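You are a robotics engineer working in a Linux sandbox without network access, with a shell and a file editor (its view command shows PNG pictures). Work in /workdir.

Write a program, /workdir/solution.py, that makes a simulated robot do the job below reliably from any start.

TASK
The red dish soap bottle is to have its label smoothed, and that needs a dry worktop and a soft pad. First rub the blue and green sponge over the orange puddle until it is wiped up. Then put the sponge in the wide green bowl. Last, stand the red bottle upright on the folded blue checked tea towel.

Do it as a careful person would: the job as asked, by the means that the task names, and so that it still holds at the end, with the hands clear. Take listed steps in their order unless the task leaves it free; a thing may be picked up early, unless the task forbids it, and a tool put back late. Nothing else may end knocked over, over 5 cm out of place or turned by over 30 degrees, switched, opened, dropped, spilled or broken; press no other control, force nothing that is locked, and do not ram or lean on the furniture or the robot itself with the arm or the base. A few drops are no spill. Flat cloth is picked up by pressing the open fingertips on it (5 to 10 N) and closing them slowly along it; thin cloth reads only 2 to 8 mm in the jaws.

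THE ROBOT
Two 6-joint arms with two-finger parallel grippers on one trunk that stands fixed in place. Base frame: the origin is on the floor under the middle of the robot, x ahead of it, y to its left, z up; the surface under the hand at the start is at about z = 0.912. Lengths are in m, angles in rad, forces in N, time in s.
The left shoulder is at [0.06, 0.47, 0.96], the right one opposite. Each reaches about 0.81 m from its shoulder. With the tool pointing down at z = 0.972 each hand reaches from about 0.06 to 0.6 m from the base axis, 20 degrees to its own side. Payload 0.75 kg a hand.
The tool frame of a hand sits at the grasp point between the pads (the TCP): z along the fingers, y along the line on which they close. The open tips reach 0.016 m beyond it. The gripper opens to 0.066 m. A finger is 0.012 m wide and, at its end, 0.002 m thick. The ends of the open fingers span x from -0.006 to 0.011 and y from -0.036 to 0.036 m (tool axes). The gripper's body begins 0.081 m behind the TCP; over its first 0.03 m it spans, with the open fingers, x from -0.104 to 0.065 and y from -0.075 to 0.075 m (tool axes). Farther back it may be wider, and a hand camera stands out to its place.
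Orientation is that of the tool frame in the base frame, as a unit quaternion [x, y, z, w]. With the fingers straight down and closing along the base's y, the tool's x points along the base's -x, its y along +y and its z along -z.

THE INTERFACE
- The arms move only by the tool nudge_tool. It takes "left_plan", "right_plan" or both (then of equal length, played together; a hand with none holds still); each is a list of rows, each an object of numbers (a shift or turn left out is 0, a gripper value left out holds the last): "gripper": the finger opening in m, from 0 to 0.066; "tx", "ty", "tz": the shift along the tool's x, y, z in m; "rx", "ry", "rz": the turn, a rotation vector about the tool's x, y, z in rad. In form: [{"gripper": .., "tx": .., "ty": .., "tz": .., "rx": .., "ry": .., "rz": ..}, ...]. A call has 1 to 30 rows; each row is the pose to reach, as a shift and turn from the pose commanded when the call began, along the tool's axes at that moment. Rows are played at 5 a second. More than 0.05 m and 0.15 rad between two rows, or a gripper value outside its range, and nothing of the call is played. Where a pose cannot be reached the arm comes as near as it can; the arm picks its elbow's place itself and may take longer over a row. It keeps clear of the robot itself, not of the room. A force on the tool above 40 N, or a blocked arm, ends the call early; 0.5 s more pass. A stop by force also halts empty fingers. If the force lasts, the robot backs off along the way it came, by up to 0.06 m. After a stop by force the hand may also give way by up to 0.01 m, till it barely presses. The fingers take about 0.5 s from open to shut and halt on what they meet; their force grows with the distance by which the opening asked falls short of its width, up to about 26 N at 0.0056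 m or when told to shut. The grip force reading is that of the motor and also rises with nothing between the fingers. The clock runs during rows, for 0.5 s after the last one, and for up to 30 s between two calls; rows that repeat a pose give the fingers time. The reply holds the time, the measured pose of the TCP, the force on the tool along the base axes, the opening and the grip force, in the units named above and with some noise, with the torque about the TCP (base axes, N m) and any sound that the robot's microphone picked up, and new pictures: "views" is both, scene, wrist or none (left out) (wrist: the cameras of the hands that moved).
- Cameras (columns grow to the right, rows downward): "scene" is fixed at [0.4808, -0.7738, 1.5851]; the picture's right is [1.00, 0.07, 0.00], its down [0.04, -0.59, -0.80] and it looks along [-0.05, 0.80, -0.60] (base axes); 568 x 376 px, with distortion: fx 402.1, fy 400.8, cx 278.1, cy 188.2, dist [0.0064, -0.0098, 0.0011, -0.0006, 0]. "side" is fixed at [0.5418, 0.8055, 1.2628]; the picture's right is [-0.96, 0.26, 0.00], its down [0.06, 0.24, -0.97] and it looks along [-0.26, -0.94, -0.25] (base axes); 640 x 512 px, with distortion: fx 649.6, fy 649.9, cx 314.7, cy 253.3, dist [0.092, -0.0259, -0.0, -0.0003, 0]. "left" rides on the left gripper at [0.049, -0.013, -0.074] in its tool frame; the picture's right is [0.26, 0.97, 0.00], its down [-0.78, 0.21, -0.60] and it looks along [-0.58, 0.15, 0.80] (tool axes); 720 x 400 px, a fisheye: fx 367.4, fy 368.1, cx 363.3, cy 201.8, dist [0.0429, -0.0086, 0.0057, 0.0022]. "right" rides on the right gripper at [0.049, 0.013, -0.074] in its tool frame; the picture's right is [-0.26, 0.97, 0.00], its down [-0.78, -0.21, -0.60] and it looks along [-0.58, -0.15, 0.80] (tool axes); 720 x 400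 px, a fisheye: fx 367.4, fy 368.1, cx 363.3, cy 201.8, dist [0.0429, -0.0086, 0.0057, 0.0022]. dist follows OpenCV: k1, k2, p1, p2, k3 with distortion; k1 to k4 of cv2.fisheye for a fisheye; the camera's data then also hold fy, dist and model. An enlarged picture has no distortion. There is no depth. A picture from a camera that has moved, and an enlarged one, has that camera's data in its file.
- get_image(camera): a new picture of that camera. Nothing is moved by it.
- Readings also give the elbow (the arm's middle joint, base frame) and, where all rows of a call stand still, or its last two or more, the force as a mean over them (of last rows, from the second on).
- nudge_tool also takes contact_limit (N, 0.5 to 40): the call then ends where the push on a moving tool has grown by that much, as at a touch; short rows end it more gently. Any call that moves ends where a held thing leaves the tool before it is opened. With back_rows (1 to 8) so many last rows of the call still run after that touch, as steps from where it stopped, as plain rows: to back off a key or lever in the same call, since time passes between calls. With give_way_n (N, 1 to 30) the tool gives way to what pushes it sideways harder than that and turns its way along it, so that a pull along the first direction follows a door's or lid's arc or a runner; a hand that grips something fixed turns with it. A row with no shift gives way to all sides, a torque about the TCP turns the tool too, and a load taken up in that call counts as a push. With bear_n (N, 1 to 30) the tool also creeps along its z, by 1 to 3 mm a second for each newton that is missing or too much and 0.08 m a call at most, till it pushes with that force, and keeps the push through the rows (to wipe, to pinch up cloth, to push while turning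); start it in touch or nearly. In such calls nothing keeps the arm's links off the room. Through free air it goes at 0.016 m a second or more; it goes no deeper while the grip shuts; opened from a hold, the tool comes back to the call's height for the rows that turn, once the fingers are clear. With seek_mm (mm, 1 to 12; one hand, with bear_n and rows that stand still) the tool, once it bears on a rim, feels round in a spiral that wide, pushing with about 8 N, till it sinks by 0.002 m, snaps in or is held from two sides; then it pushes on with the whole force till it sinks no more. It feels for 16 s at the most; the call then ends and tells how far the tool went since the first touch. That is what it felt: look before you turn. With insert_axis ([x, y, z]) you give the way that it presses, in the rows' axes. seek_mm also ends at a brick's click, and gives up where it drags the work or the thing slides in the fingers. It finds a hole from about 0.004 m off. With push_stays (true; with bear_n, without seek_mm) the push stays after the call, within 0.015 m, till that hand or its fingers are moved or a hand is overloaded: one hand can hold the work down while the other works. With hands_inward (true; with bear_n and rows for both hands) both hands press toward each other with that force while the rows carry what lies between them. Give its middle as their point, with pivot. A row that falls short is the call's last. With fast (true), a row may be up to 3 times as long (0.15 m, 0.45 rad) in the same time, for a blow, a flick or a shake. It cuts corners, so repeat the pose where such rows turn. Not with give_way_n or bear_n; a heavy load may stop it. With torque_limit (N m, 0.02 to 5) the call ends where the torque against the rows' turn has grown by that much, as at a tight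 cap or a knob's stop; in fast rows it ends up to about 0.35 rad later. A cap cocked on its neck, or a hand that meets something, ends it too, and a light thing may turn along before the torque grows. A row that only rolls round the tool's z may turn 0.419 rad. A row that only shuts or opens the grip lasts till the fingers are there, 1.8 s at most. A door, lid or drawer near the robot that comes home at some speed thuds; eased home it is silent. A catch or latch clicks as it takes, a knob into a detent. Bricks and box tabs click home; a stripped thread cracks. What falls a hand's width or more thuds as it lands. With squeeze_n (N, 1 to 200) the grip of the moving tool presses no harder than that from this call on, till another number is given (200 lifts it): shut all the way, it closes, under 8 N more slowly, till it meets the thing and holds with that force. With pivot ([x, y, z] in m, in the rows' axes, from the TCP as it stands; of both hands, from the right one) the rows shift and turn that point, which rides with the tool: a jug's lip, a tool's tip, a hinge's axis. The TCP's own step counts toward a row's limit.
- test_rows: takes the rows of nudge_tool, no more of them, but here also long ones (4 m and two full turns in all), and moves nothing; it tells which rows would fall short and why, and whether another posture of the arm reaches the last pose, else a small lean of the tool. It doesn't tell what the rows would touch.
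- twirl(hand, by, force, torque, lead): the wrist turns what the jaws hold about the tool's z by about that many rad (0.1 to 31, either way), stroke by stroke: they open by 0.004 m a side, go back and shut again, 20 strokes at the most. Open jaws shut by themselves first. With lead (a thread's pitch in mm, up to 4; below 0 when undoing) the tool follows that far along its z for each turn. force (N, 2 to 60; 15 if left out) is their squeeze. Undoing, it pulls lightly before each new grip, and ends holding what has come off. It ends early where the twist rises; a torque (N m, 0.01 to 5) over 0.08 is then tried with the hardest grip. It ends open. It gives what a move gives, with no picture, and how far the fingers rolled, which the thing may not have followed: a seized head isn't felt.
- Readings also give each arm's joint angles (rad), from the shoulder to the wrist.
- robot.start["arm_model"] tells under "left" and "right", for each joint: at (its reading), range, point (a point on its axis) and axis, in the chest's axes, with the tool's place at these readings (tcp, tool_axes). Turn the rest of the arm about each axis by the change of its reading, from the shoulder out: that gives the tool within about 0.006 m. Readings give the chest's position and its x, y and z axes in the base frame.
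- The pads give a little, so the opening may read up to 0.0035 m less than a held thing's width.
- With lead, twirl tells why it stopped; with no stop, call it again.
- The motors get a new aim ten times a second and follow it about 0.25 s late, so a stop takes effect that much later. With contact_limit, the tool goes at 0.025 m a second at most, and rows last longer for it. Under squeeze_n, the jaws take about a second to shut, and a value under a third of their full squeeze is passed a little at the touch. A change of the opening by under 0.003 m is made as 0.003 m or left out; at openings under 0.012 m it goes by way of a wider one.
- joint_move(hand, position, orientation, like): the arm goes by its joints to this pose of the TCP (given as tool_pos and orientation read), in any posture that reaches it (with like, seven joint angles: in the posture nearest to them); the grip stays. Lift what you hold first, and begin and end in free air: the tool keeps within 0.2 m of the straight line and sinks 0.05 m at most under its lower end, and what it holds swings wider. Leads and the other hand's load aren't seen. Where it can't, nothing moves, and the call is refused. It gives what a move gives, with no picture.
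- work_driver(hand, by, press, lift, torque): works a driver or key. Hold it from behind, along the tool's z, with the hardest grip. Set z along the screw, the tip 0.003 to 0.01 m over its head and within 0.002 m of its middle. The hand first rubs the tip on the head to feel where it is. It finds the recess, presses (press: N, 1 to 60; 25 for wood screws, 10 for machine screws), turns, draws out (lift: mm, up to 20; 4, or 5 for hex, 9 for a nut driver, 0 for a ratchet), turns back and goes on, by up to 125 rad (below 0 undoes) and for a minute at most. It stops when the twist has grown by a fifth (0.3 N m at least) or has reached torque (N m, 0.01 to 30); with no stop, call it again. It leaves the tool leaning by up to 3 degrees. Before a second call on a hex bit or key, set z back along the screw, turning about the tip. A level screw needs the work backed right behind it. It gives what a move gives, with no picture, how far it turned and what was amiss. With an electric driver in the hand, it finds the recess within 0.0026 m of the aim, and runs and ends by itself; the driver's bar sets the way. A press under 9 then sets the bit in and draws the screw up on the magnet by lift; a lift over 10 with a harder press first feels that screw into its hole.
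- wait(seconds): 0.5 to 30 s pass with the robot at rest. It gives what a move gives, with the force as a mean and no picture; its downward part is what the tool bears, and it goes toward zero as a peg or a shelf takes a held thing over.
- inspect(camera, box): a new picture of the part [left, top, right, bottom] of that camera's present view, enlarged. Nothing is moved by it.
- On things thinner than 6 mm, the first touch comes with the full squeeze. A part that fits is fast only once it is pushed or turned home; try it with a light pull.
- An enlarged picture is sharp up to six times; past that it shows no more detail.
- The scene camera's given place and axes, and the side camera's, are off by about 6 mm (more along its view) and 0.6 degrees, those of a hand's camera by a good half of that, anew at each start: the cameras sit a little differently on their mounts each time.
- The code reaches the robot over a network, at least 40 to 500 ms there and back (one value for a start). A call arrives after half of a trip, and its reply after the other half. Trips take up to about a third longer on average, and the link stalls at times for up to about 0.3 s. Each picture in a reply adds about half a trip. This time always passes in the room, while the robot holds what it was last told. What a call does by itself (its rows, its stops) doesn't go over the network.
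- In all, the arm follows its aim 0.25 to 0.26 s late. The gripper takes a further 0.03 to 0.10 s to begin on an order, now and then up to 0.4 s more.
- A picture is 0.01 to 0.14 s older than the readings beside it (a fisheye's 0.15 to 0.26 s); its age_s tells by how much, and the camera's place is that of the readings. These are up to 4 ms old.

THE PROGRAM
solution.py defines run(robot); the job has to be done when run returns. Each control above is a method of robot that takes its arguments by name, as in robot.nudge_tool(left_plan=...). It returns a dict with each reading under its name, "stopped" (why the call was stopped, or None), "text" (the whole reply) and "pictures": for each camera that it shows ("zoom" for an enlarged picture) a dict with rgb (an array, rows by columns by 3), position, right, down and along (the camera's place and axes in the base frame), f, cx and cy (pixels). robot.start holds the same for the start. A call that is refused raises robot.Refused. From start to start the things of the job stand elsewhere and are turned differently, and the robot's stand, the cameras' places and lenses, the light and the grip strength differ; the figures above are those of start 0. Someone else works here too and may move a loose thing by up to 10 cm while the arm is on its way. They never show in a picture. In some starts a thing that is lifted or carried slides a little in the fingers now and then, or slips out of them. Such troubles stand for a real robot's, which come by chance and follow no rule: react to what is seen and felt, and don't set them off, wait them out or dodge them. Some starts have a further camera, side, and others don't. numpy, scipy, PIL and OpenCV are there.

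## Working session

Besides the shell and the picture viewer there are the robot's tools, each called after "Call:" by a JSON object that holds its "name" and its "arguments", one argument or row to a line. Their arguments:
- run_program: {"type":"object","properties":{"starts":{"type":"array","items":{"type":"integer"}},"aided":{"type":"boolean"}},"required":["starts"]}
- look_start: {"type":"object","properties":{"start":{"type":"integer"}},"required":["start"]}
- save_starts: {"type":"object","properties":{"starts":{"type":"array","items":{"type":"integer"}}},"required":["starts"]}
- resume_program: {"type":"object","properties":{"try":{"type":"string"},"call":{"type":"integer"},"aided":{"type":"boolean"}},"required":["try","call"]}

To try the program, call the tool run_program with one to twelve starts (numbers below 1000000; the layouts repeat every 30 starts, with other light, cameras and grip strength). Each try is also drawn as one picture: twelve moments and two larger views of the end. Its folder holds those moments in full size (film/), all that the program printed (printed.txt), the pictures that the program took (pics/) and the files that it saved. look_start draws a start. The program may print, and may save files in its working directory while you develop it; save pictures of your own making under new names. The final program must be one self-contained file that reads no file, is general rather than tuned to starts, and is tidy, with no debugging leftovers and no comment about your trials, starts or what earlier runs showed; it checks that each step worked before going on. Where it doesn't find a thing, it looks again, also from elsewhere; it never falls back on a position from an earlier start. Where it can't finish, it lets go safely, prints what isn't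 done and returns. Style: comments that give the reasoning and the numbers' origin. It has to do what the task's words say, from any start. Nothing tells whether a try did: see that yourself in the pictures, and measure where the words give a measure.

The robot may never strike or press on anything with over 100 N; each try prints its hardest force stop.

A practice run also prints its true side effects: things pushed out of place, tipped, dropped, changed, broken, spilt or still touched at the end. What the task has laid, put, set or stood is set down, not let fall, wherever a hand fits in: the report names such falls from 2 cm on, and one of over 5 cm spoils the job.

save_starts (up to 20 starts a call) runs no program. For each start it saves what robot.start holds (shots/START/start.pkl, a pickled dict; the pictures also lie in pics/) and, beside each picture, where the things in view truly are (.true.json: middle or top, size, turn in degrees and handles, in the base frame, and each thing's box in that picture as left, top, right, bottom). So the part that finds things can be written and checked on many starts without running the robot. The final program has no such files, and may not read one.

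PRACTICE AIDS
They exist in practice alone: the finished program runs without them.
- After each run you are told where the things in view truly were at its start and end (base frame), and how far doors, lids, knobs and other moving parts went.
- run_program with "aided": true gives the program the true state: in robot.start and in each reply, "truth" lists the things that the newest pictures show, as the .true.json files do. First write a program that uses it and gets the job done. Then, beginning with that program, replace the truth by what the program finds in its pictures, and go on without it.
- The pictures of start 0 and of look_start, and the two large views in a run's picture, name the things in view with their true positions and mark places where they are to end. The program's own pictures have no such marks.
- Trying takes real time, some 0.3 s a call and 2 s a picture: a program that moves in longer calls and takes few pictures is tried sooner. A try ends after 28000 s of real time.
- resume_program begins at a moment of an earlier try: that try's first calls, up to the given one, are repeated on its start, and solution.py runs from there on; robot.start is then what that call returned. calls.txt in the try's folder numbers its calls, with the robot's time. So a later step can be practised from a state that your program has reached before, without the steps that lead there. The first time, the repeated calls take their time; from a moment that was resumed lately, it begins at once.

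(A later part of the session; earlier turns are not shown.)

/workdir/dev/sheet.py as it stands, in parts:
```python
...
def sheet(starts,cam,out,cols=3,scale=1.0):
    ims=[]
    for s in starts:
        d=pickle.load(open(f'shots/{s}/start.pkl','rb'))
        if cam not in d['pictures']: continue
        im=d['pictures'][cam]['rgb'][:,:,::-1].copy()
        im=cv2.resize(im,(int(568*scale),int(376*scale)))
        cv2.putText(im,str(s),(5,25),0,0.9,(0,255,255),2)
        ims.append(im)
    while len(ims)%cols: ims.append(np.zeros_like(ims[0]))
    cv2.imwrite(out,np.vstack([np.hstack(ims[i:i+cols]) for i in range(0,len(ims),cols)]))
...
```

View /workdir/dev/s0.png

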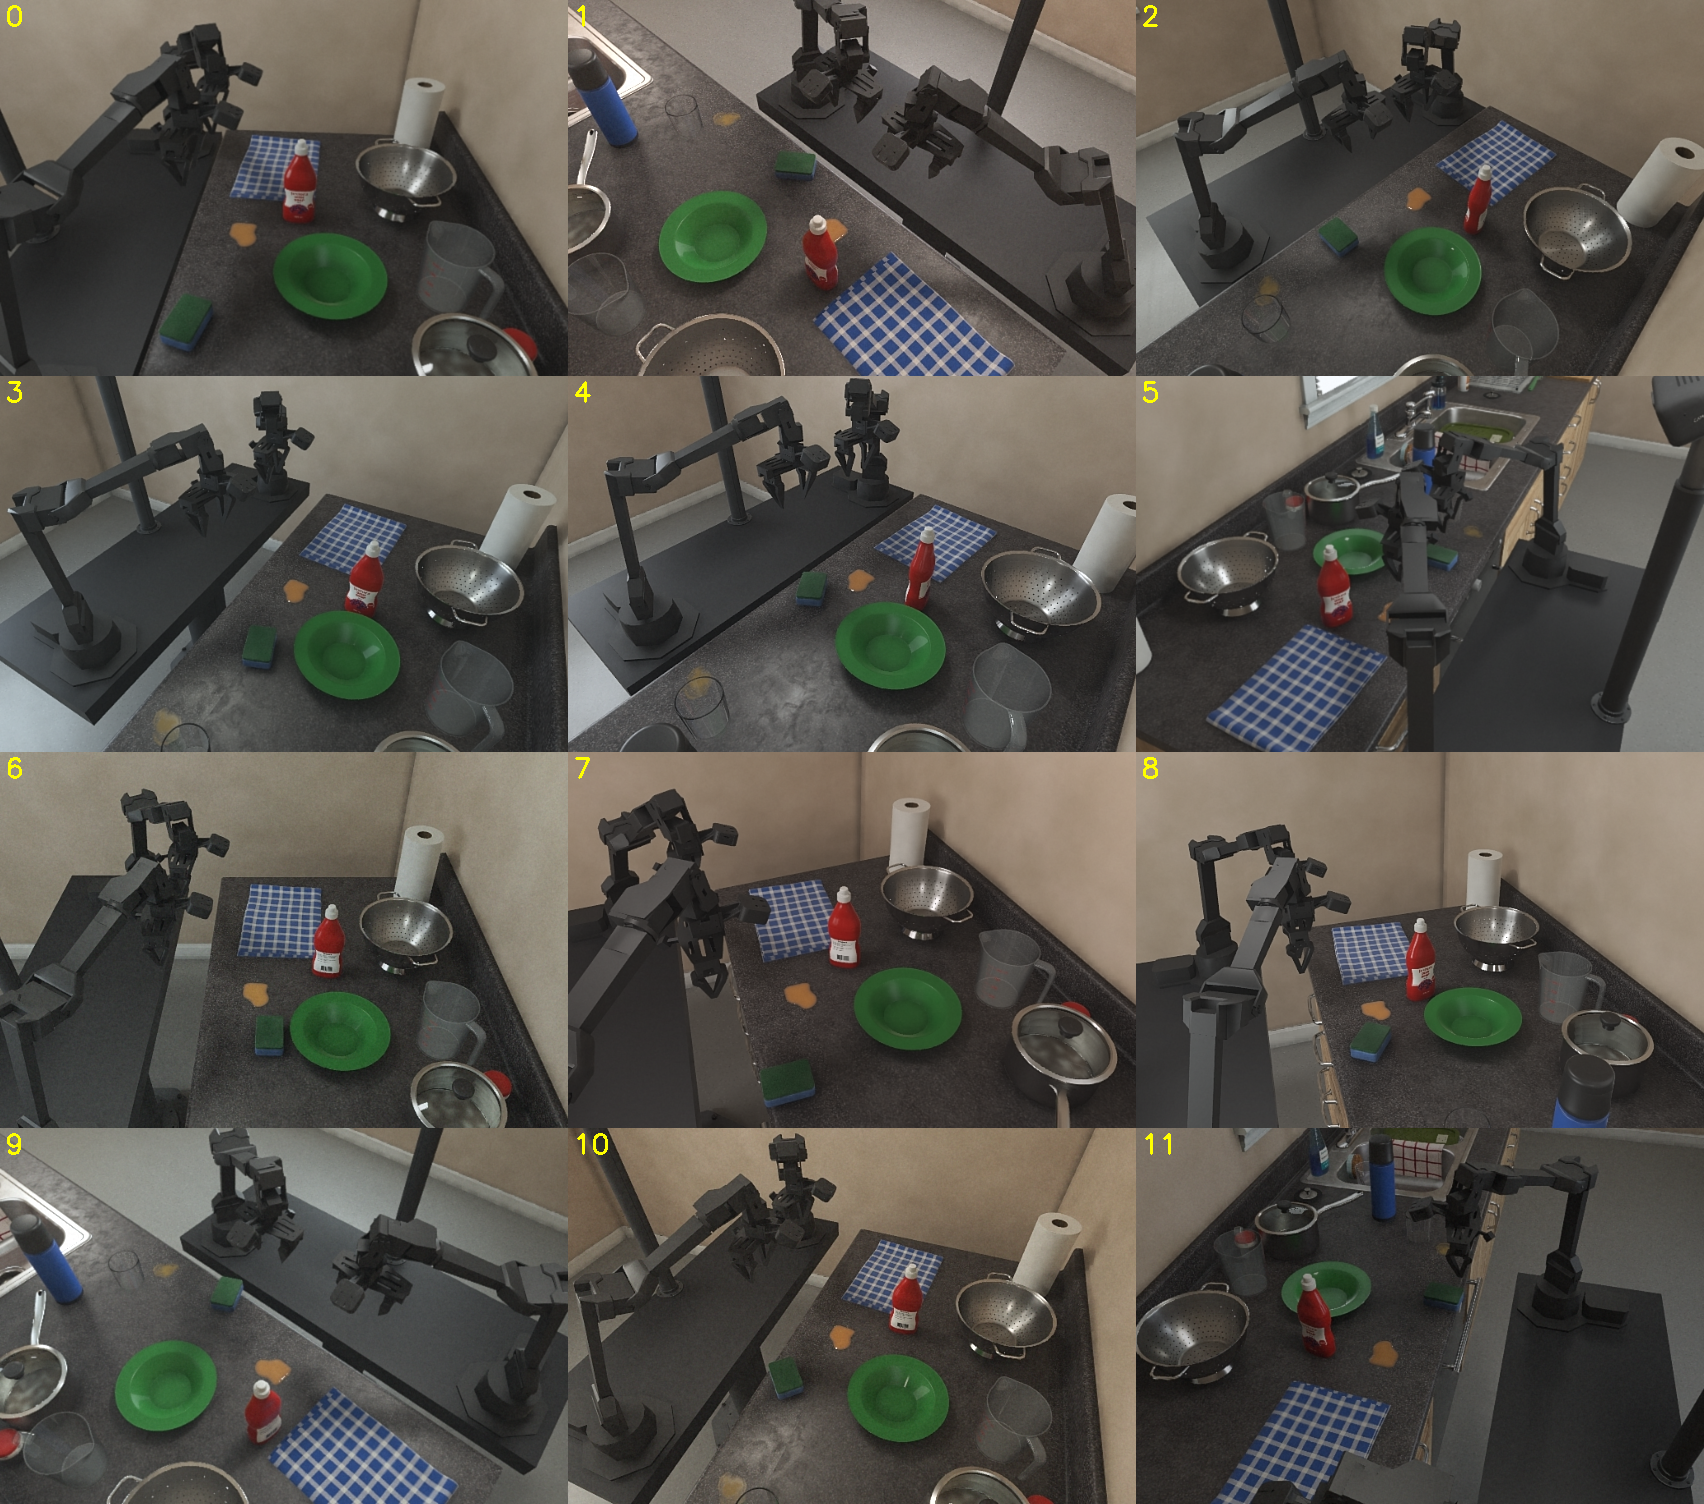

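View /workdir/dev/s1.png

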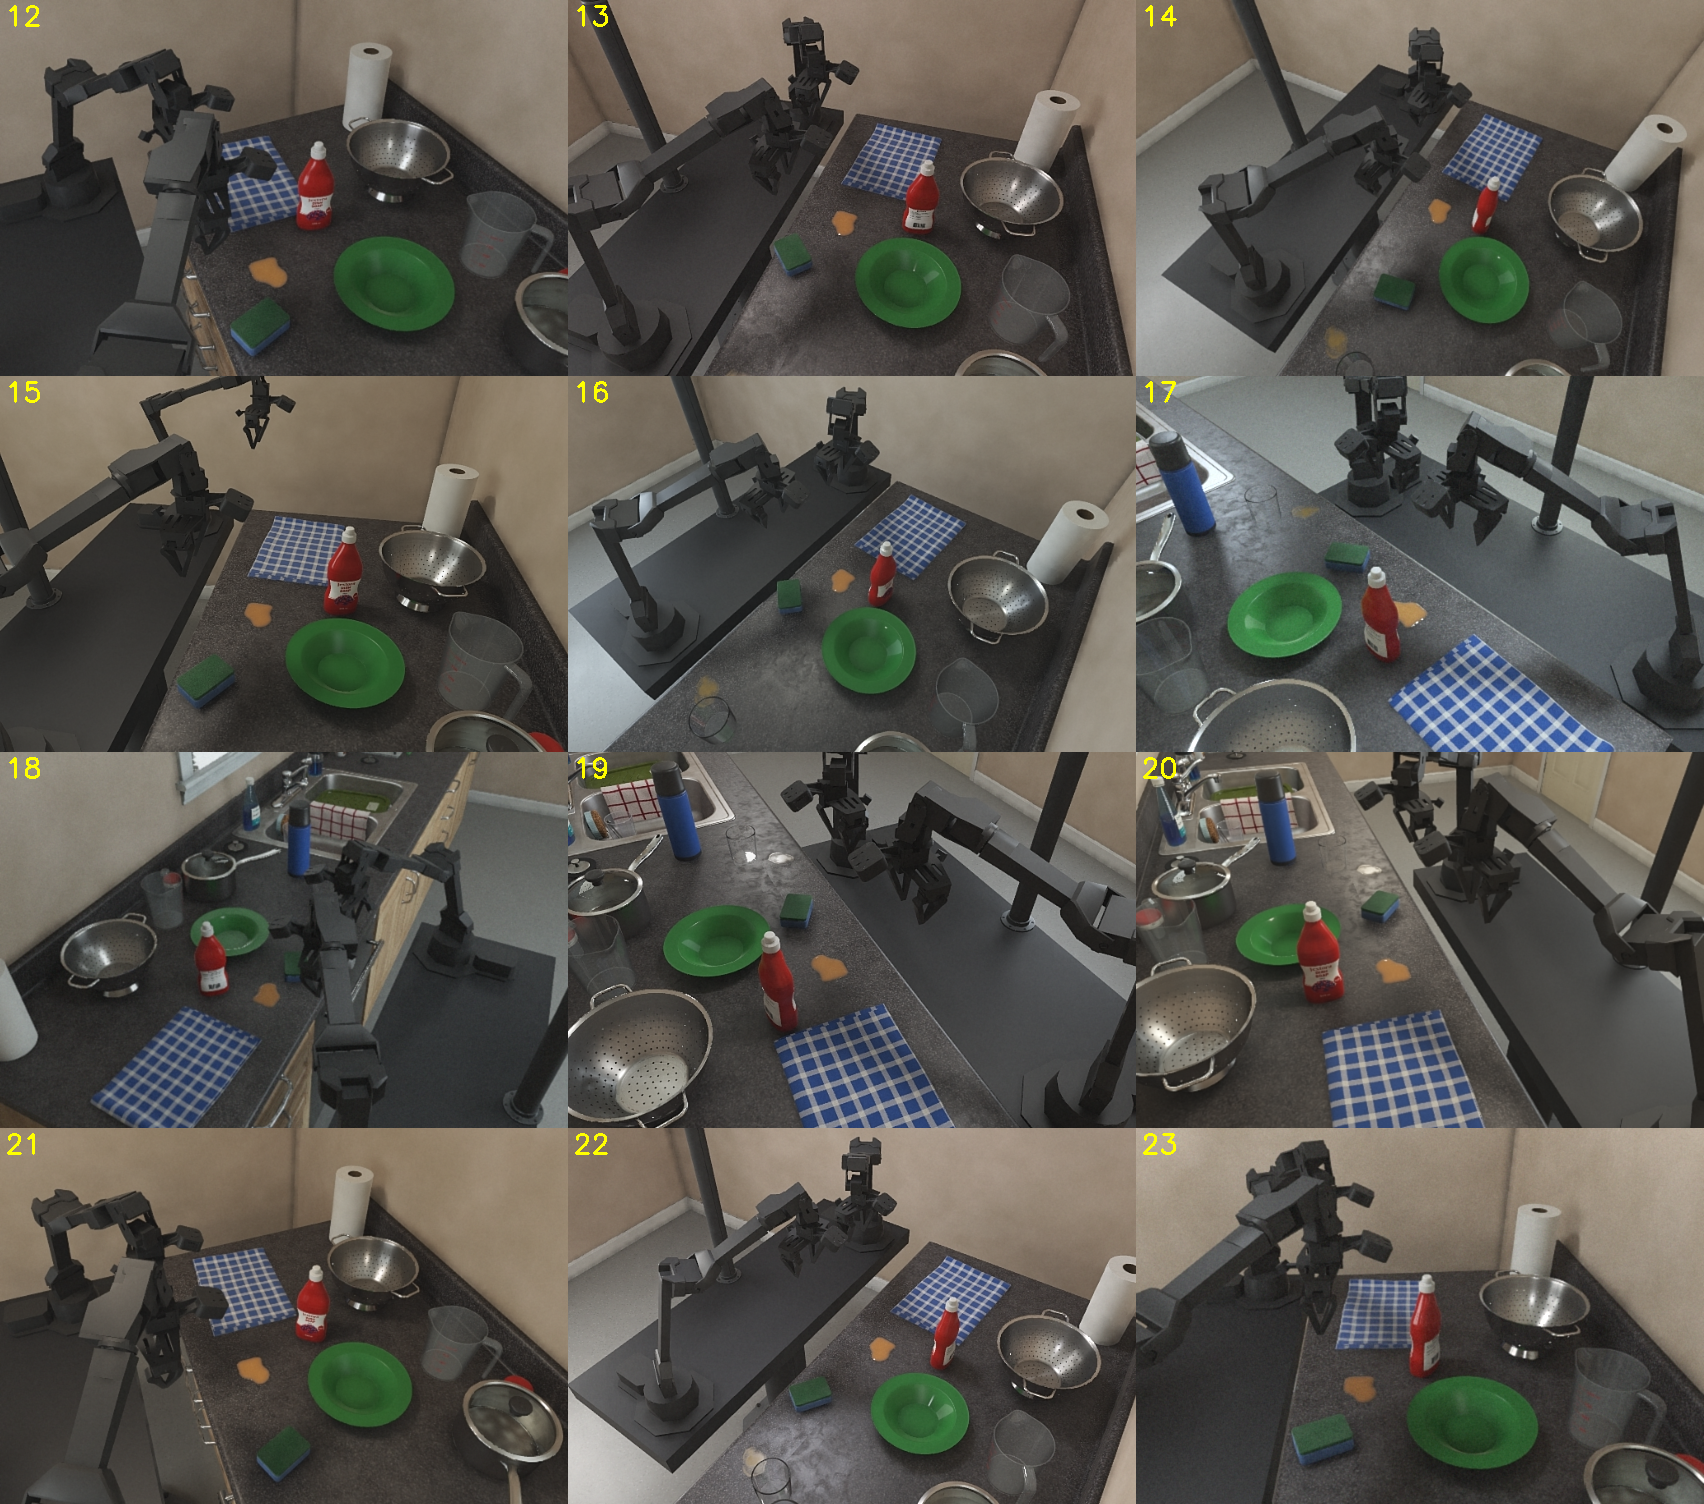

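View /workdir/dev/s2.png

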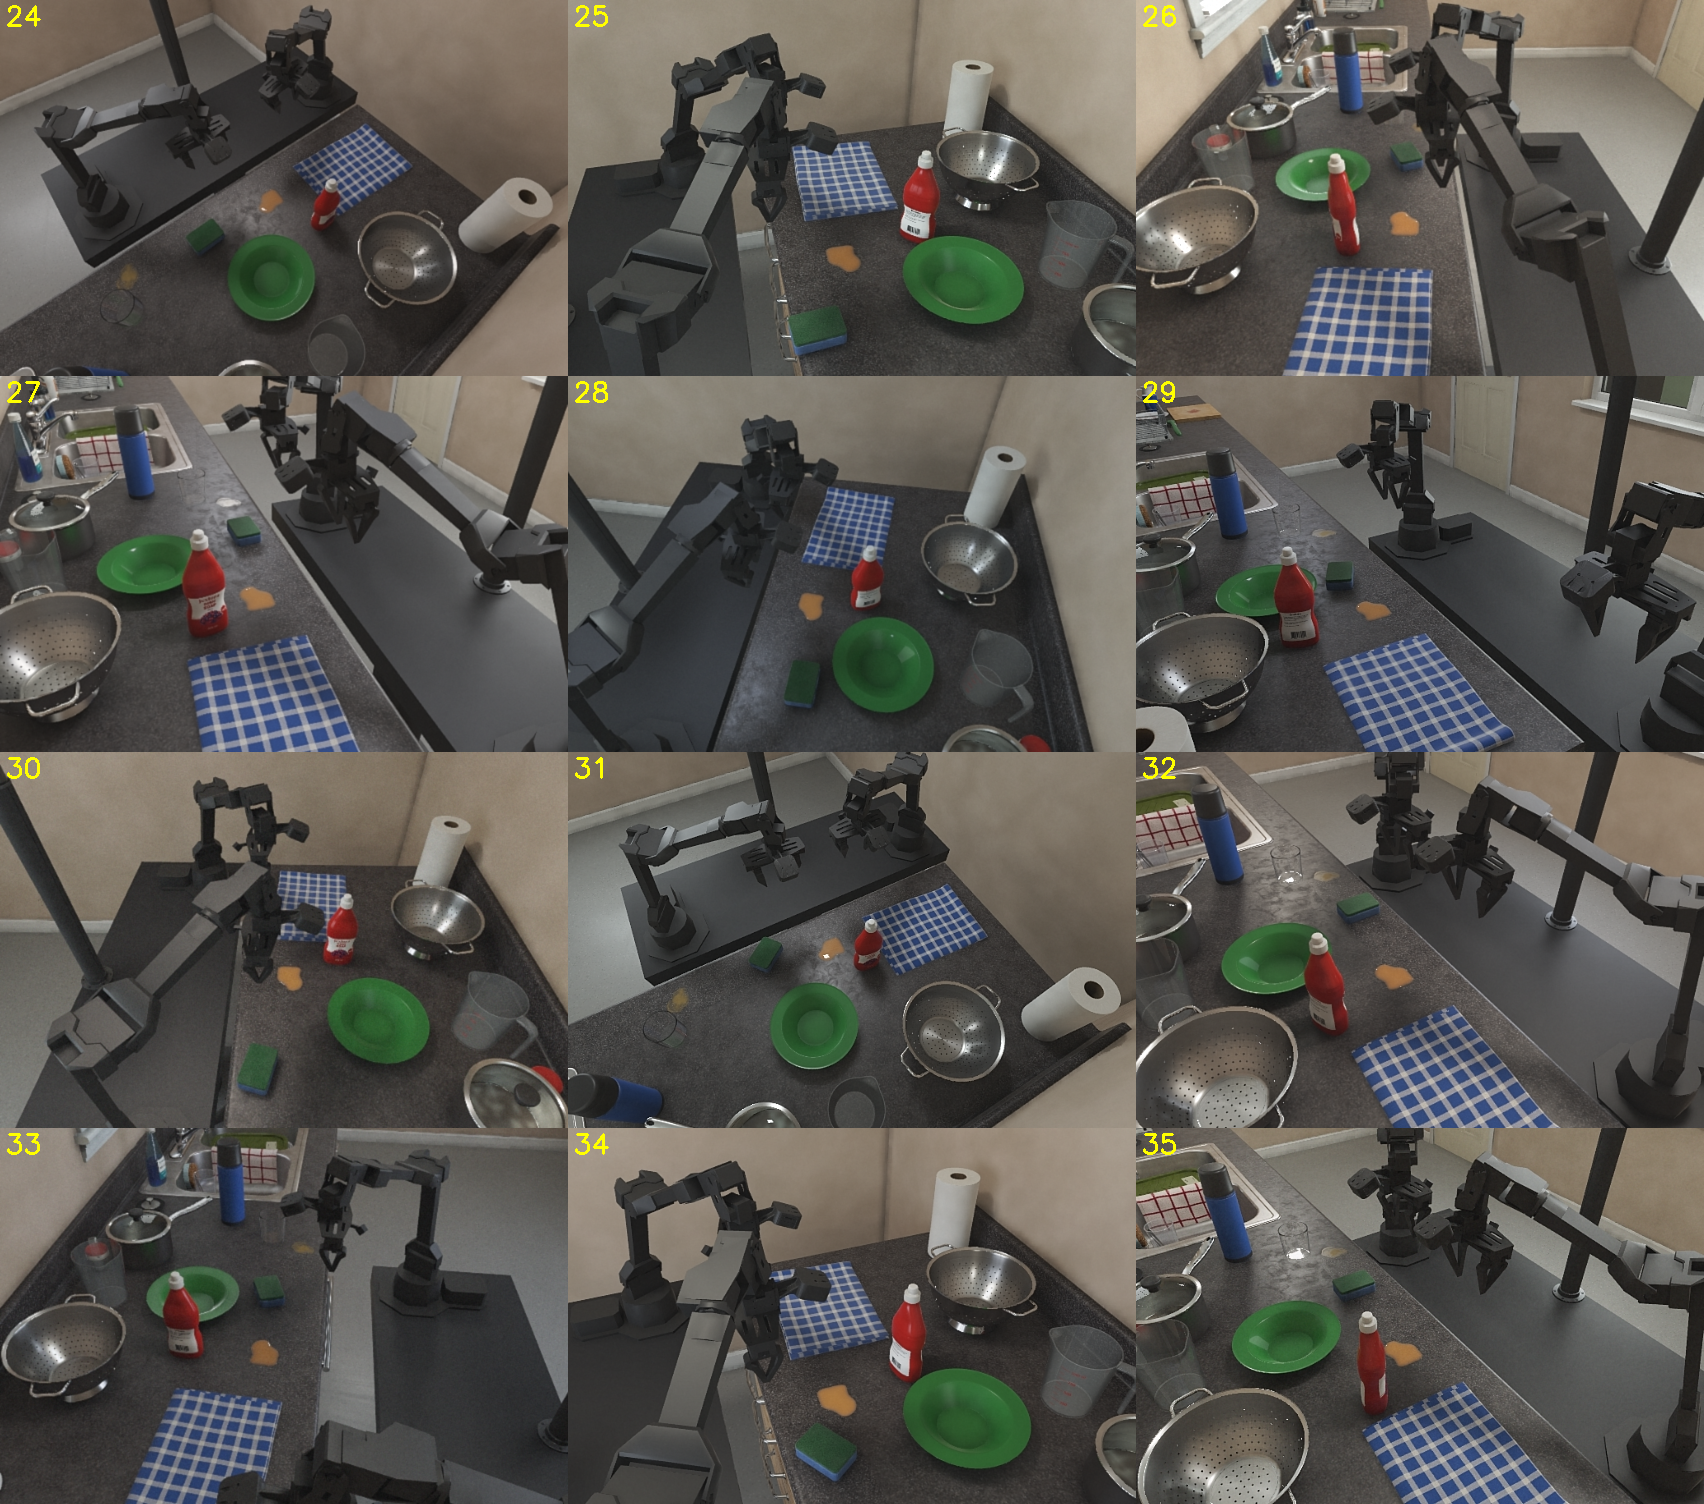

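```bash
cd /workdir; cat > dev/geo.py <<'E'
import pickle,json,glob,numpy as np,cv2
from scipy.spatial.transform import Rotation as Rot
def load(s):
    d=pickle.load(open(f'/workdir/shots/{s}/start.pkl','rb'))
    T={}
    for f in glob.glob(f'/workdir/shots/{s}/pics/*.true.json'):
        for t in json.load(open(f))['things']: T[t['name']]=t
    return d,T
class Cam:
    def __init__(s,p):
        s.rgb=p.get('rgb'); s.pos=np.array(p['position'],float)
        s.R=np.array([p['right'],p['down'],p['along']],float).T
        u,_,vt=np.linalg.svd(s.R); s.R=u@vt
        s.K=np.array([[p['f'],0,p['cx']],[0,p.get('fy',p['f']),p['cy']],[0,0,1.]])
        s.dist=np.array(p.get('dist',[0]*5),float); s.fish=p.get('model')=='fisheye'
    def project(s,P):
        Q=(np.atleast_2d(P)-s.pos)@s.R
        if s.fish:
            r=np.hypot(Q[:,0],Q[:,1]); th=np.arctan2(r,Q[:,2]); k=s.dist
            d=th*(1+k[0]*th**2+k[1]*th**4+k[2]*th**6+k[3]*th**8)
            xy=Q[:,:2]*(d/np.maximum(r,1e-9))[:,None]
        else:
            x,y=Q[:,0]/Q[:,2],Q[:,1]/Q[:,2]; k1,k2,p1,p2,k3=s.dist; r2=x*x+y*y
            g=1+k1*r2+k2*r2**2+k3*r2**3
            xy=np.c_[x*g+2*p1*x*y+p2*(r2+2*x*x),y*g+p1*(r2+2*y*y)+2*p2*x*y]
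        return xy*[s.K[0,0],s.K[1,1]]+s.K[:2,2]
    def rays(s,uv):
        uv=np.atleast_2d(np.asarray(uv,float)).reshape(-1,1,2)
        xy=(cv2.fisheye.undistortPoints(uv,s.K,s.dist) if s.fish else cv2.undistortPoints(uv,s.K,s.dist)).reshape(-1,2)
        v=np.c_[xy,np.ones(len(xy))]; return (v/np.linalg.norm(v,axis=1)[:,None])@s.R.T
    def onplane(s,uv,z):
        r=s.rays(uv); return s.pos+r*((z-s.pos[2])/r[:,2])[:,None]
def ortho(c,z=0.912,x0=0.15,x1=0.95,y0=-0.7,y1=0.55,res=0.002):
    xs=np.arange(x1,x0,-res); ys=np.arange(y1,y0,-res)
    X,Y=np.meshgrid(xs,ys,indexing='ij'); P=np.c_[X.ravel(),Y.ravel(),np.full(X.size,z)]
    uv=c.project(P).astype(np.float32).reshape(X.shape+(2,))
    return cv2.remap(c.rgb,uv[...,0],uv[...,1],cv2.INTER_LINEAR)
E
cat > dev/t1.py <<'E'
import sys; sys.path.insert(0,'dev')
from geo import *
for s in range(30):
    d,T=load(s); out=[]
    for cn,p in d['pictures'].items():
        c=Cam(p); hsv=cv2.cvtColor(c.rgb,cv2.COLOR_RGB2HSV)
        m=((hsv[...,0]>=8)&(hsv[...,0]<=22)&(hsv[...,1]>115)&(hsv[...,2]>110)).astype(np.uint8)
        n,lab,st,ce=cv2.connectedComponentsWithStats(m)
        for i in range(1,n):
            if st[i,4]<60: continue
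            v,u=np.nonzero(lab==i); P=c.onplane(np.c_[u,v],0.912); m_=P.mean(0)
            if 0.2<m_[0]<0.7 and abs(m_[1])<0.3: out.append((cn,m_,np.ptp(P,axis=0)))
    b=np.array(T['dish soap squeeze bottle']['centre']); sp=np.array(T['block sponge']['corners'])
    e=np.linalg.norm(sp[:,:2]-np.roll(sp[:,:2],1,0),axis=1)
    L=sp[1]-sp[0] if e[1]>e[2] else sp[2]-sp[1]
    print(s,' '.join(f'{o[0]}:{o[1][:2].round(3)}{o[2][:2].round(3)}' for o in out),'dB',round(np.linalg.norm(out[0][1][:2]-b[:2]),3),'sp',e.round(3)[:2],round(np.degrees(np.arctan2(L[1],L[0]))%180))
E
python3 dev/t1.py
python3 - <<'E'
import sys; sys.path.insert(0,'dev')
from geo import *
ims=[]
for s in [0,1,2,3,4,5,6,7,8,9,20,27]:
    d,T=load(s); c=Cam(d['pictures']['side']); b=np.array(T['dish soap squeeze bottle']['centre'])
    v=b-c.pos; v[2]=0; v/=np.linalg.norm(v); r=np.array([v[1],-v[0],0])
    a=np.arange(-0.06,0.06,0.0005); z=np.arange(1.15,0.9,-0.0005)
    A,Z=np.meshgrid(a,z); P=b*[1,1,0]+A.ravel()[:,None]*r+Z.ravel()[:,None]*[0,0,1]
    uv=c.project(P).astype(np.float32).reshape(A.shape+(2,))
    im=cv2.remap(c.rgb,uv[...,0],uv[...,1],cv2.INTER_CUBIC)[:,:,::-1].copy()
    rel=(T['dish soap squeeze bottle']['yaw']-np.degrees(np.arctan2(r[1],r[0])))%180
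    cv2.putText(im,f'{s} {rel:.0f}',(3,15),0,0.5,(0,255,255),1)
    for zz in np.arange(0.912,1.15,0.025): cv2.line(im,(0,int((1.15-zz)/0.0005)),(10,int((1.15-zz)/0.0005)),(0,255,255),1)
    ims.append(im)
cv2.imwrite('dev/b.png',np.vstack([np.hstack(ims[:6]),np.hstack(ims[6:])]))
E
```

```text
0 scene:[ 0.348 -0.058][0.06  0.072] right:[ 0.342 -0.043][0.061 0.077] left:[ 0.343 -0.036][0.06  0.076] dB 0.155 sp [0.089 0.06 ] 74
1 scene:[ 0.394 -0.049][0.046 0.054] right:[ 0.398 -0.06 ][0.054 0.046] side:[ 0.404 -0.042][0.052 0.068] dB 0.121 sp [0.06 0.09] 128
2 scene:[0.346 0.01 ][0.059 0.074] right:[ 0.34  -0.024][0.058 0.075] left:[0.332 0.011][0.06  0.078] side:[0.345 0.014][0.06  0.076] dB 0.183 sp [0.09 0.06] 0
3 scene:[ 0.46  -0.111][0.055 0.069] right:[ 0.41 -0.06][0.011 0.022] right:[ 0.446 -0.121][0.023 0.01 ] left:[ 0.414 -0.122][0.018 0.04 ] side:[ 0.449 -0.114][0.058 0.072] dB 0.173 sp [0.059 0.089] 110
4 scene:[ 0.396 -0.042][0.057 0.073] right:[ 0.355 -0.023][0.009 0.019] right:[ 0.386 -0.066][0.059 0.044] side:[ 0.407 -0.043][0.057 0.069] dB 0.168 sp [0.06 0.09] 123
5 right:[ 0.337 -0.   ][0.045 0.067] left:[0.338 0.008][0.061 0.078] side:[0.346 0.001][0.062 0.077] dB 0.153 sp [0.06  0.089] 177
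6 scene:[ 0.435 -0.043][0.061 0.071] right:[ 0.46  -0.056][0.059 0.057] side:[ 0.451 -0.053][0.053 0.069] dB 0.215 sp [0.06  0.089] 89
7 scene:[ 0.456 -0.092][0.062 0.077] right:[ 0.47  -0.134][0.042 0.032] side:[ 0.452 -0.104][0.056 0.072] dB 0.146 sp [0.06  0.089] 176
8 scene:[0.467 0.003][0.058 0.072] right:[ 0.437 -0.006][0.06  0.058] left:[0.475 0.022][0.058 0.029] side:[ 0.454 -0.012][0.057 0.072] dB 0.115 sp [0.09 0.06] 53
9 scene:[0.4   0.006][0.056 0.071] right:[ 0.416 -0.025][0.042 0.034] side:[0.399 0.007][0.056 0.073] dB 0.153 sp [0.089 0.06 ] 25
10 scene:[ 0.448 -0.029][0.062 0.079] right:[ 0.453 -0.051][0.063 0.08 ] left:[ 0.449 -0.005][0.042 0.017] side:[ 0.453 -0.021][0.057 0.067] dB 0.17 sp [0.06 0.09] 134
11 scene:[ 0.45  -0.116][0.035 0.054] right:[ 0.448 -0.123][0.054 0.049] side:[ 0.461 -0.095][0.058 0.072] dB 0.158 sp [0.059 0.089] 176
12 scene:[ 0.407 -0.048][0.059 0.076] right:[ 0.419 -0.058][0.068 0.078] left:[ 0.378 -0.049][0.036 0.072] side:[ 0.398 -0.044][0.059 0.073] dB 0.173 sp [0.09 0.06] 19
13 scene:[ 0.415 -0.061][0.059 0.075] right:[ 0.378 -0.047][0.035 0.057] right:[ 0.402 -0.091][0.035 0.016] side:[ 0.394 -0.039][0.047 0.06 ] dB 0.183 sp [0.06 0.09] 136
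14 scene:[ 0.404 -0.062][0.059 0.073] right:[ 0.382 -0.042][0.057 0.077] side:[ 0.397 -0.041][0.056 0.069] dB 0.131 sp [0.09 0.06] 11
15 scene:[ 0.401 -0.058][0.06  0.073] right:[ 0.392 -0.042][0.032 0.054] side:[ 0.403 -0.077][0.058 0.07 ] side:[ 0.249 -0.277][0.009 0.073] dB 0.199 sp [0.09  0.059] 55
16 scene:[ 0.41  -0.045][0.056 0.069] right:[ 0.421 -0.069][0.065 0.08 ] side:[ 0.394 -0.05 ][0.05  0.067] dB 0.118 sp [0.06 0.09] 136
17 scene:[0.358 0.018][0.05  0.067] right:[0.338 0.022][0.061 0.078] left:[0.35  0.011][0.056 0.074] side:[0.355 0.011][0.059 0.073] dB 0.096 sp [0.06 0.09] 124
18 scene:[0.437 0.02 ][0.051 0.067] right:[ 0.443 -0.014][0.051 0.044] left:[0.458 0.038][0.057 0.032] side:[0.449 0.002][0.053 0.064] dB 0.154 sp [0.06 0.09] 117
19 scene:[ 0.357 -0.006][0.059 0.075] right:[ 0.348 -0.006][0.055 0.077] left:[0.342 0.029][0.023 0.056] side:[0.351 0.008][0.06  0.075] dB 0.162 sp [0.089 0.06 ] 58
20 scene:[ 0.403 -0.057][0.061 0.074] right:[ 0.392 -0.04 ][0.029 0.052] right:[ 0.422 -0.093][0.022 0.007] side:[ 0.394 -0.055][0.037 0.049] dB 0.155 sp [0.089 0.059] 48
21 scene:[0.451 0.01 ][0.063 0.079] right:[ 0.297 -0.052][0.006 0.023] right:[ 0.295 -0.073][0.009 0.02 ] right:[ 0.465 -0.034][0.063 0.062] left:[0.46  0.022][0.062 0.045] side:[0.453 0.016][0.041 0.06 ] dB 0.183 sp [0.09 0.06] 21
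22 scene:[ 0.47  -0.065][0.055 0.07 ] right:[ 0.455 -0.058][0.059 0.075] left:[0.448 0.003][0.038 0.016] side:[ 0.452 -0.049][0.059 0.073] dB 0.156 sp [0.09 0.06] 56
23 scene:[ 0.351 -0.09 ][0.058 0.073] right:[ 0.36  -0.097][0.058 0.077] left:[ 0.354 -0.099][0.059 0.074] side:[ 0.343 -0.087][0.048 0.061] dB 0.146 sp [0.09 0.06] 20
24 scene:[ 0.404 -0.05 ][0.055 0.066] right:[ 0.39 -0.04][0.052 0.072] left:[ 0.357 -0.108][0.061 0.088] side:[ 0.408 -0.044][0.054 0.069] dB 0.173 sp [0.06 0.09] 91
25 scene:[ 0.394 -0.037][0.058 0.075] right:[ 0.401 -0.062][0.063 0.072] left:[ 0.374 -0.044][0.033 0.071] side:[ 0.415 -0.033][0.047 0.059] dB 0.186 sp [0.09 0.06] 3
26 scene:[ 0.341 -0.053][0.06  0.071] right:[ 0.339 -0.063][0.063 0.078] left:[ 0.342 -0.058][0.052 0.08 ] side:[ 0.347 -0.039][0.062 0.077] dB 0.147 sp [0.059 0.089] 110
27 scene:[ 0.4   -0.053][0.055 0.068] right:[ 0.379 -0.042][0.043 0.06 ] side:[ 0.4   -0.064][0.057 0.069] dB 0.133 sp [0.06  0.089] 93
28 scene:[ 0.347 -0.06 ][0.055 0.069] right:[ 0.35  -0.066][0.061 0.077] left:[ 0.355 -0.055][0.059 0.075] side:[ 0.345 -0.047][0.052 0.065] dB 0.152 sp [0.06 0.09] 90
29 scene:[ 0.415 -0.075][0.053 0.065] right:[ 0.4   -0.103][0.063 0.078] side:[ 0.391 -0.127][0.054 0.066] dB 0.17 sp [0.089 0.059] 63
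```

View /workdir/dev/b.png

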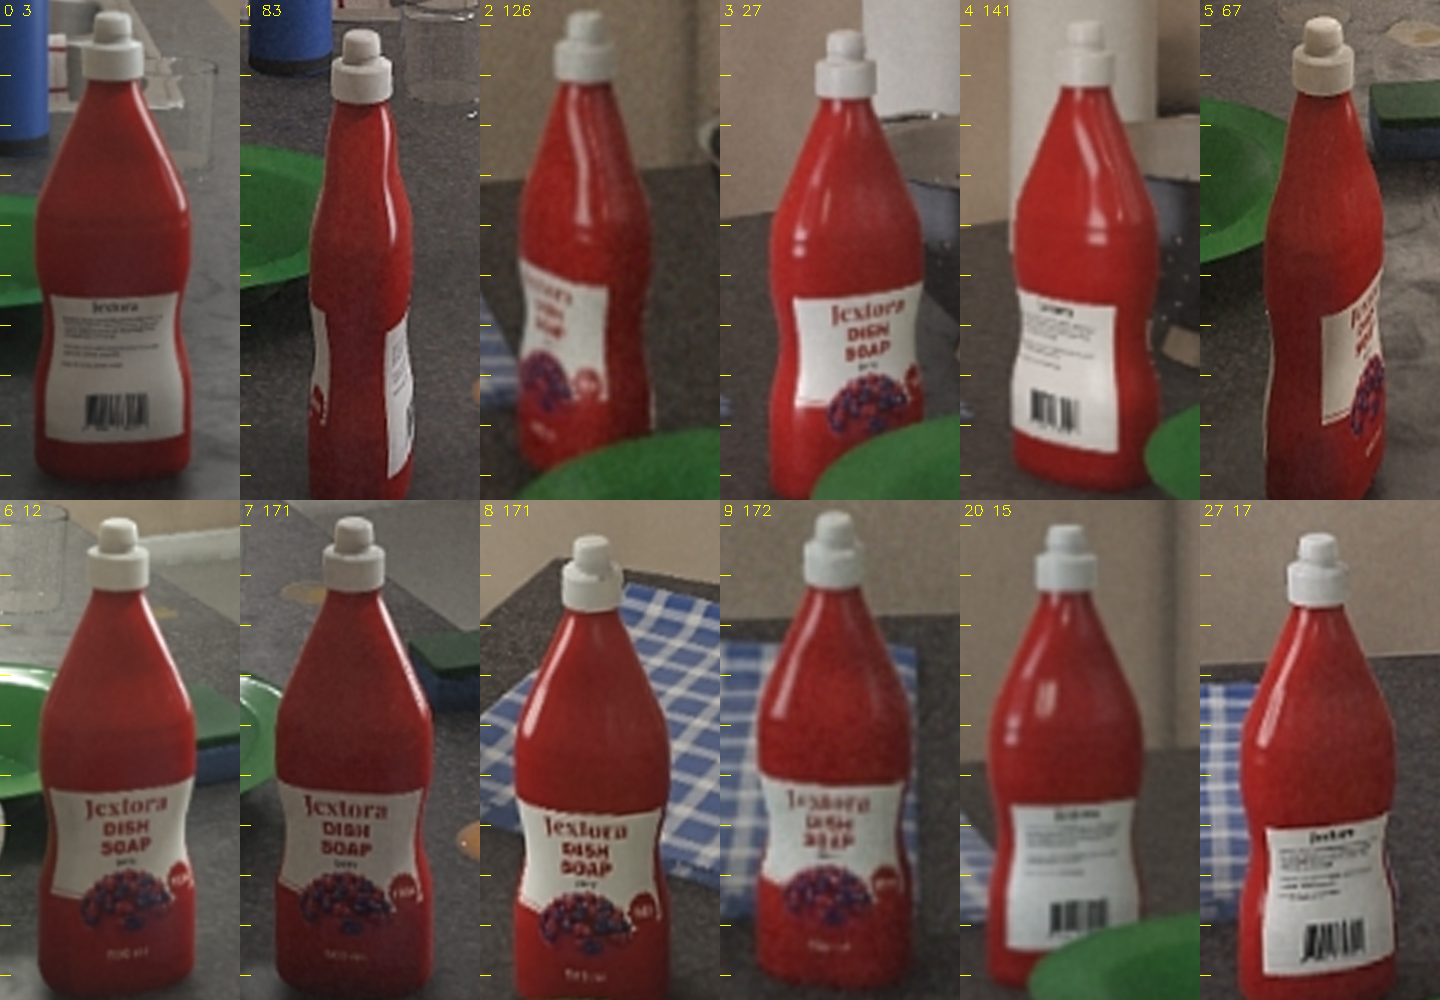

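```bash
cd /workdir; cat > dev/exp1.py <<'E'
import numpy as np, time, os, pickle
from scipy.spatial.transform import Rotation as Rot
np.set_printoptions(precision=4,suppress=True,linewidth=200)
SH={'left':np.array([.06,.47,.96]),'right':np.array([.06,-.47,.96])}
def frame(heading,tilt):
    u=np.array([np.cos(heading),np.sin(heading),0]); z=u*np.sin(tilt)-np.array([0,0,np.cos(tilt)])
    y=np.array([-u[1],u[0],0]); return np.c_[np.cross(y,z),y,z]
class Arm:
    def __init__(s,robot,side):
        s.r=robot; s.side=side; s.take(robot.start); s.cp,s.cR=s.p.copy(),s.R.copy()
    def take(s,d):
        s.d=d; s.p=np.array(d[s.side+'_tool_pos']); s.R=Rot.from_quat(d[s.side+'_orientation']).as_matrix()
    def go(s,p,R,grip=None,step=0.03,hold=0,tag='',**kw):
        t=s.cR.T@(p-s.cp); r=Rot.from_matrix(s.cR.T@R).as_rotvec()
        n=int(max(1,np.ceil(np.linalg.norm(t)/step),np.ceil(np.linalg.norm(r)/0.12)))
        return s.rows([(t*k/n,r*k/n) for k in list(range(1,n+1))+[n]*hold],grip,tag,**kw)
    def rows(s,L,grip=None,tag='',**kw):
        rows=[dict(zip(['tx','ty','tz','rx','ry','rz'],map(float,[*t,*r]))) for t,r in L]
        if grip is not None:
            for w in rows: w['gripper']=grip
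        t0=time.time()
        d=s.r.nudge_tool(**{s.side+'_plan':rows},**kw); s.take(d)
        s.cp=s.cp+s.cR@L[-1][0]; s.cR=s.cR@Rot.from_rotvec(L[-1][1]).as_matrix()
        print(tag,'t',d['time'],'cmd',s.cp,'err mm',((s.p-s.cp)*1000).round(1),'rot',np.degrees(Rot.from_matrix(s.R@s.cR.T).as_rotvec()).round(1),'F',d[s.side+'_wrist_force'],'w',d[s.side+'_gripper_width'],d[s.side+'_grasp_force'],'q',d[s.side+'_joint angles'],d['stopped'],round(time.time()-t0,1))
        return d
def run(robot):
    print(os.getcwd(),os.path.exists('/workdir/dev/geo.py'))
    T=robot.start['truth']; print(type(T), str(T)[:300])
    T={t['name']:t for t in T}
    sp=np.array(T['block sponge']['corners']); c=np.array(T['block sponge']['centre'])
    e=[sp[1]-sp[0],sp[2]-sp[1]]; L=max(e,key=lambda v:np.linalg.norm(v[:2]))
    if L[:2]@(c-SH['right'])[:2]<0: L=-L
    h=np.arctan2(L[1],L[0]); R=frame(h,np.radians(28))
    a=Arm(robot,'right'); g=np.array([c[0],c[1],0.937])
    d=a.go(g-R[:,2]*0.13,R,tag='hover',views='both'); print(d['text'])
    a.go(g-R[:,2]*0.07,R,tag='h70',views='wrist')
    for k in range(4): a.go(a.cp+R[:,1]*0.002,R,tag='y+2')
    for k in range(6): a.go(a.cp-R[:,1]*0.002,R,tag='y-2')
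    for k in range(3): a.go(a.cp+[0,0,0.003],R,tag='z+3')
    for k in range(3): a.go(a.cp-[0,0,0.003],R,tag='z-3')
    robot.wait(seconds=2)
    a.go(a.cp,R,tag='still')
    for k in range(3):
        a.go(a.cp+(g-R[:,2]*0.05-a.p),R,tag='corr',views='wrist' if k==2 else 'none')
    d=robot.get_image(camera='side'); print(d['text'])
    d=robot.inspect(camera='scene',box=[130,230,290,360]); print(d['text'],{k:(v.shape if k=='rgb' else v) for k,v in d['pictures']['zoom'].items()})
E
cp dev/exp1.py solution.py
```

```text
(no output)
```

Call:
{"name": "run_program", "arguments": {
  "starts": [0],
  "aided": true
}}

```text
start 0: the program ran to its end; ended at 31 s after 25 calls; force stops 0; side effects: block sponge was laid on the spill, not wiped over it; picture: runs/003_start0/film.png
truly, at the start (base frame, m): block sponge middle [0.28, -0.316, 0.928]; pasta bowl middle [0.55, -0.2, 0.934], turned -90.0 degrees; dish soap squeeze bottle middle [0.483, 0.019, 1.024], turned -1.0 degrees; tea towel middle [0.418, 0.25, 0.915], its own corners [[0.293, 0.092, 0.913], [0.298, 0.093, 0.915], [0.297, 0.1, 0.916], [0.297, 0.105, 0.918]], 26% lying open; top left unit drawer middle [0.506, 0.17, 0.776], slid to 0.0 (shut 0.0, open 0.6)
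truly, at the end (base frame, m): block sponge middle [0.28, -0.316, 0.928]; pasta bowl middle [0.55, -0.2, 0.934], turned -90.0 degrees; dish soap squeeze bottle middle [0.483, 0.019, 1.024], turned -1.0 degrees; tea towel middle [0.418, 0.25, 0.915], its own corners [[0.293, 0.092, 0.913], [0.298, 0.093, 0.915], [0.297, 0.1, 0.916], [0.297, 0.105, 0.918]], 26% lying open; tumbler middle [0.39, -0.54, 0.958], turned -90.0 degrees; vacuum flask middle [0.53, -0.64, 1.038], turned -90.0 degrees; flask cup middle [0.53, -0.64, 1.144], turned -90.0 degrees; top left unit drawer middle [0.506, 0.17, 0.776], slid to 0.0 (shut 0.0, open 0.6)
truly, parts that move: top left unit drawer slides from 0 (shut) to 600 (open) mm: 0 at the start, 0 to 0 on the way, 0 at the end
.0, 2.37, 0.496, 1.154, -1.304] None 1.6
y-2 t 15.1 cmd [ 0.2731 -0.3482  0.9988] err mm [-4.6 -0.3 -0.5] rot [0.7 0.  0. ] F [-10.5, -0.7, -4.3] w 0.0659 0.0 q [0.159, -0.546, 0.0, 2.365, 0.497, 1.154, -1.306] None 2.1
y-2 t 16.2 cmd [ 0.275  -0.3487  0.9988] err mm [-4.6 -0.6 -0.9] rot [0.7 0.  0. ] F [-11.7, -1.0, -5.5] w 0.0659 0.1 q [0.152, -0.539, 0.0, 2.361, 0.497, 1.152, -1.312] None 1.5
z+3 t 17.3 cmd [ 0.275  -0.3487  1.0018] err mm [-3.5 -0.4 -1.7] rot [ 0.7 -0.1  0. ] F [-8.1, -1.3, -6.7] w 0.0659 0.0 q [0.152, -0.539, 0.0, 2.354, 0.499, 1.155, -1.312] None 1.5
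z+3 t 18.4 cmd [ 0.275  -0.3487  1.0048] err mm [-3.3 -0.2 -2.4] rot [ 0.8  0.1 -0. ] F [-6.8, -0.3, -7.8] w 0.0659 0.0 q [0.152, -0.539, 0.0, 2.346, 0.497, 1.166, -1.307] None 1.3
z+3 t 19.5 cmd [ 0.275  -0.3487  1.0078] err mm [-3.4 -0.2 -2.5] rot [0.7 0.1 0.2] F [-4.6, 0.4, -8.3] w 0.0659 0.0 q [0.152, -0.539, 0.0, 2.335, 0.496, 1.178, -1.304] None 1.5
z-3 t 20.6 cmd [ 0.275  -0.3487  1.0048] err mm [-2.9 -0.3  0.8] rot [0.8 0.1 0.1] F [-1.5, -0.1, 1.1] w 0.0659 0.0 q [0.152, -0.539, 0.0, 2.335, 0.496, 1.176, -1.304] None 1.8
z-3 t 21.6 cmd [ 0.275  -0.3487  1.0018] err mm [-0.5 -0.4  3.9] rot [ 0.8 -0.6 -0.1] F [1.4, -1.7, 7.1] w 0.0659 0.1 q [0.152, -0.538, 0.0, 2.335, 0.496, 1.164, -1.306] None 1.2
z-3 t 22.7 cmd [ 0.275  -0.3487  0.9988] err mm [-0.9 -0.4  4.3] rot [ 0.8 -0.6 -0.1] F [1.2, -1.3, 8.5] w 0.0659 0.0 q [0.152, -0.538, 0.0, 2.344, 0.497, 1.155, -1.311] None 1.4
still t 26.7 cmd [ 0.275  -0.3487  0.9988] err mm [-1.3 -0.5  3.5] rot [ 0.6 -0.4 -0.2] F [-0.4, -0.9, 4.3] w 0.0659 0.1 q [0.152, -0.538, 0.0, 2.347, 0.497, 1.154, -1.311] None 2.2
corr t 27.8 cmd [ 0.275  -0.3381  0.9777] err mm [-0.2 -0.8  6.1] rot [ 0.7 -0.9  0.2] F [0.8, -2.2, 7.4] w 0.0659 0.1 q [0.204, -0.51, 0.0, 2.393, 0.508, 1.061, -1.307] None 1.4
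corr t 28.9 cmd [ 0.2739 -0.3378  0.975 ] err mm [ 0.3 -0.1  5.4] rot [ 0.7 -0.7 -0.1] F [0.6, -2.1, 7.9] w 0.0659 0.1 q [0.209, -0.506, 0.0, 2.403, 0.511, 1.047, -1.307] None 1.6
corr t 30.0 cmd [ 0.2734 -0.3386  0.9757] err mm [0.7 0.6 4.2] rot [ 0.7 -0.7 -0.1] F [0.2, 2.1, 5.2] w 0.0659 0.1 q [0.209, -0.506, 0.0, 2.403, 0.511, 1.047, -1.307] None 3.2
taken
2.89 times; it has an f, cx and cy of its own {'position': array([ 0.4808, -0.7738,  1.5851]), 'right': array([0.9978, 0.0666, 0.    ]), 'down': array([ 0.0396, -0.5941, -0.8034]), 'along': array([-0.0535,  0.8017, -0.5954]), 'f': 1163.4, 'cx': 480.5, 'cy': -121.1, 'age_s': 0.091, 'rgb': (377, 568, 3)}
```

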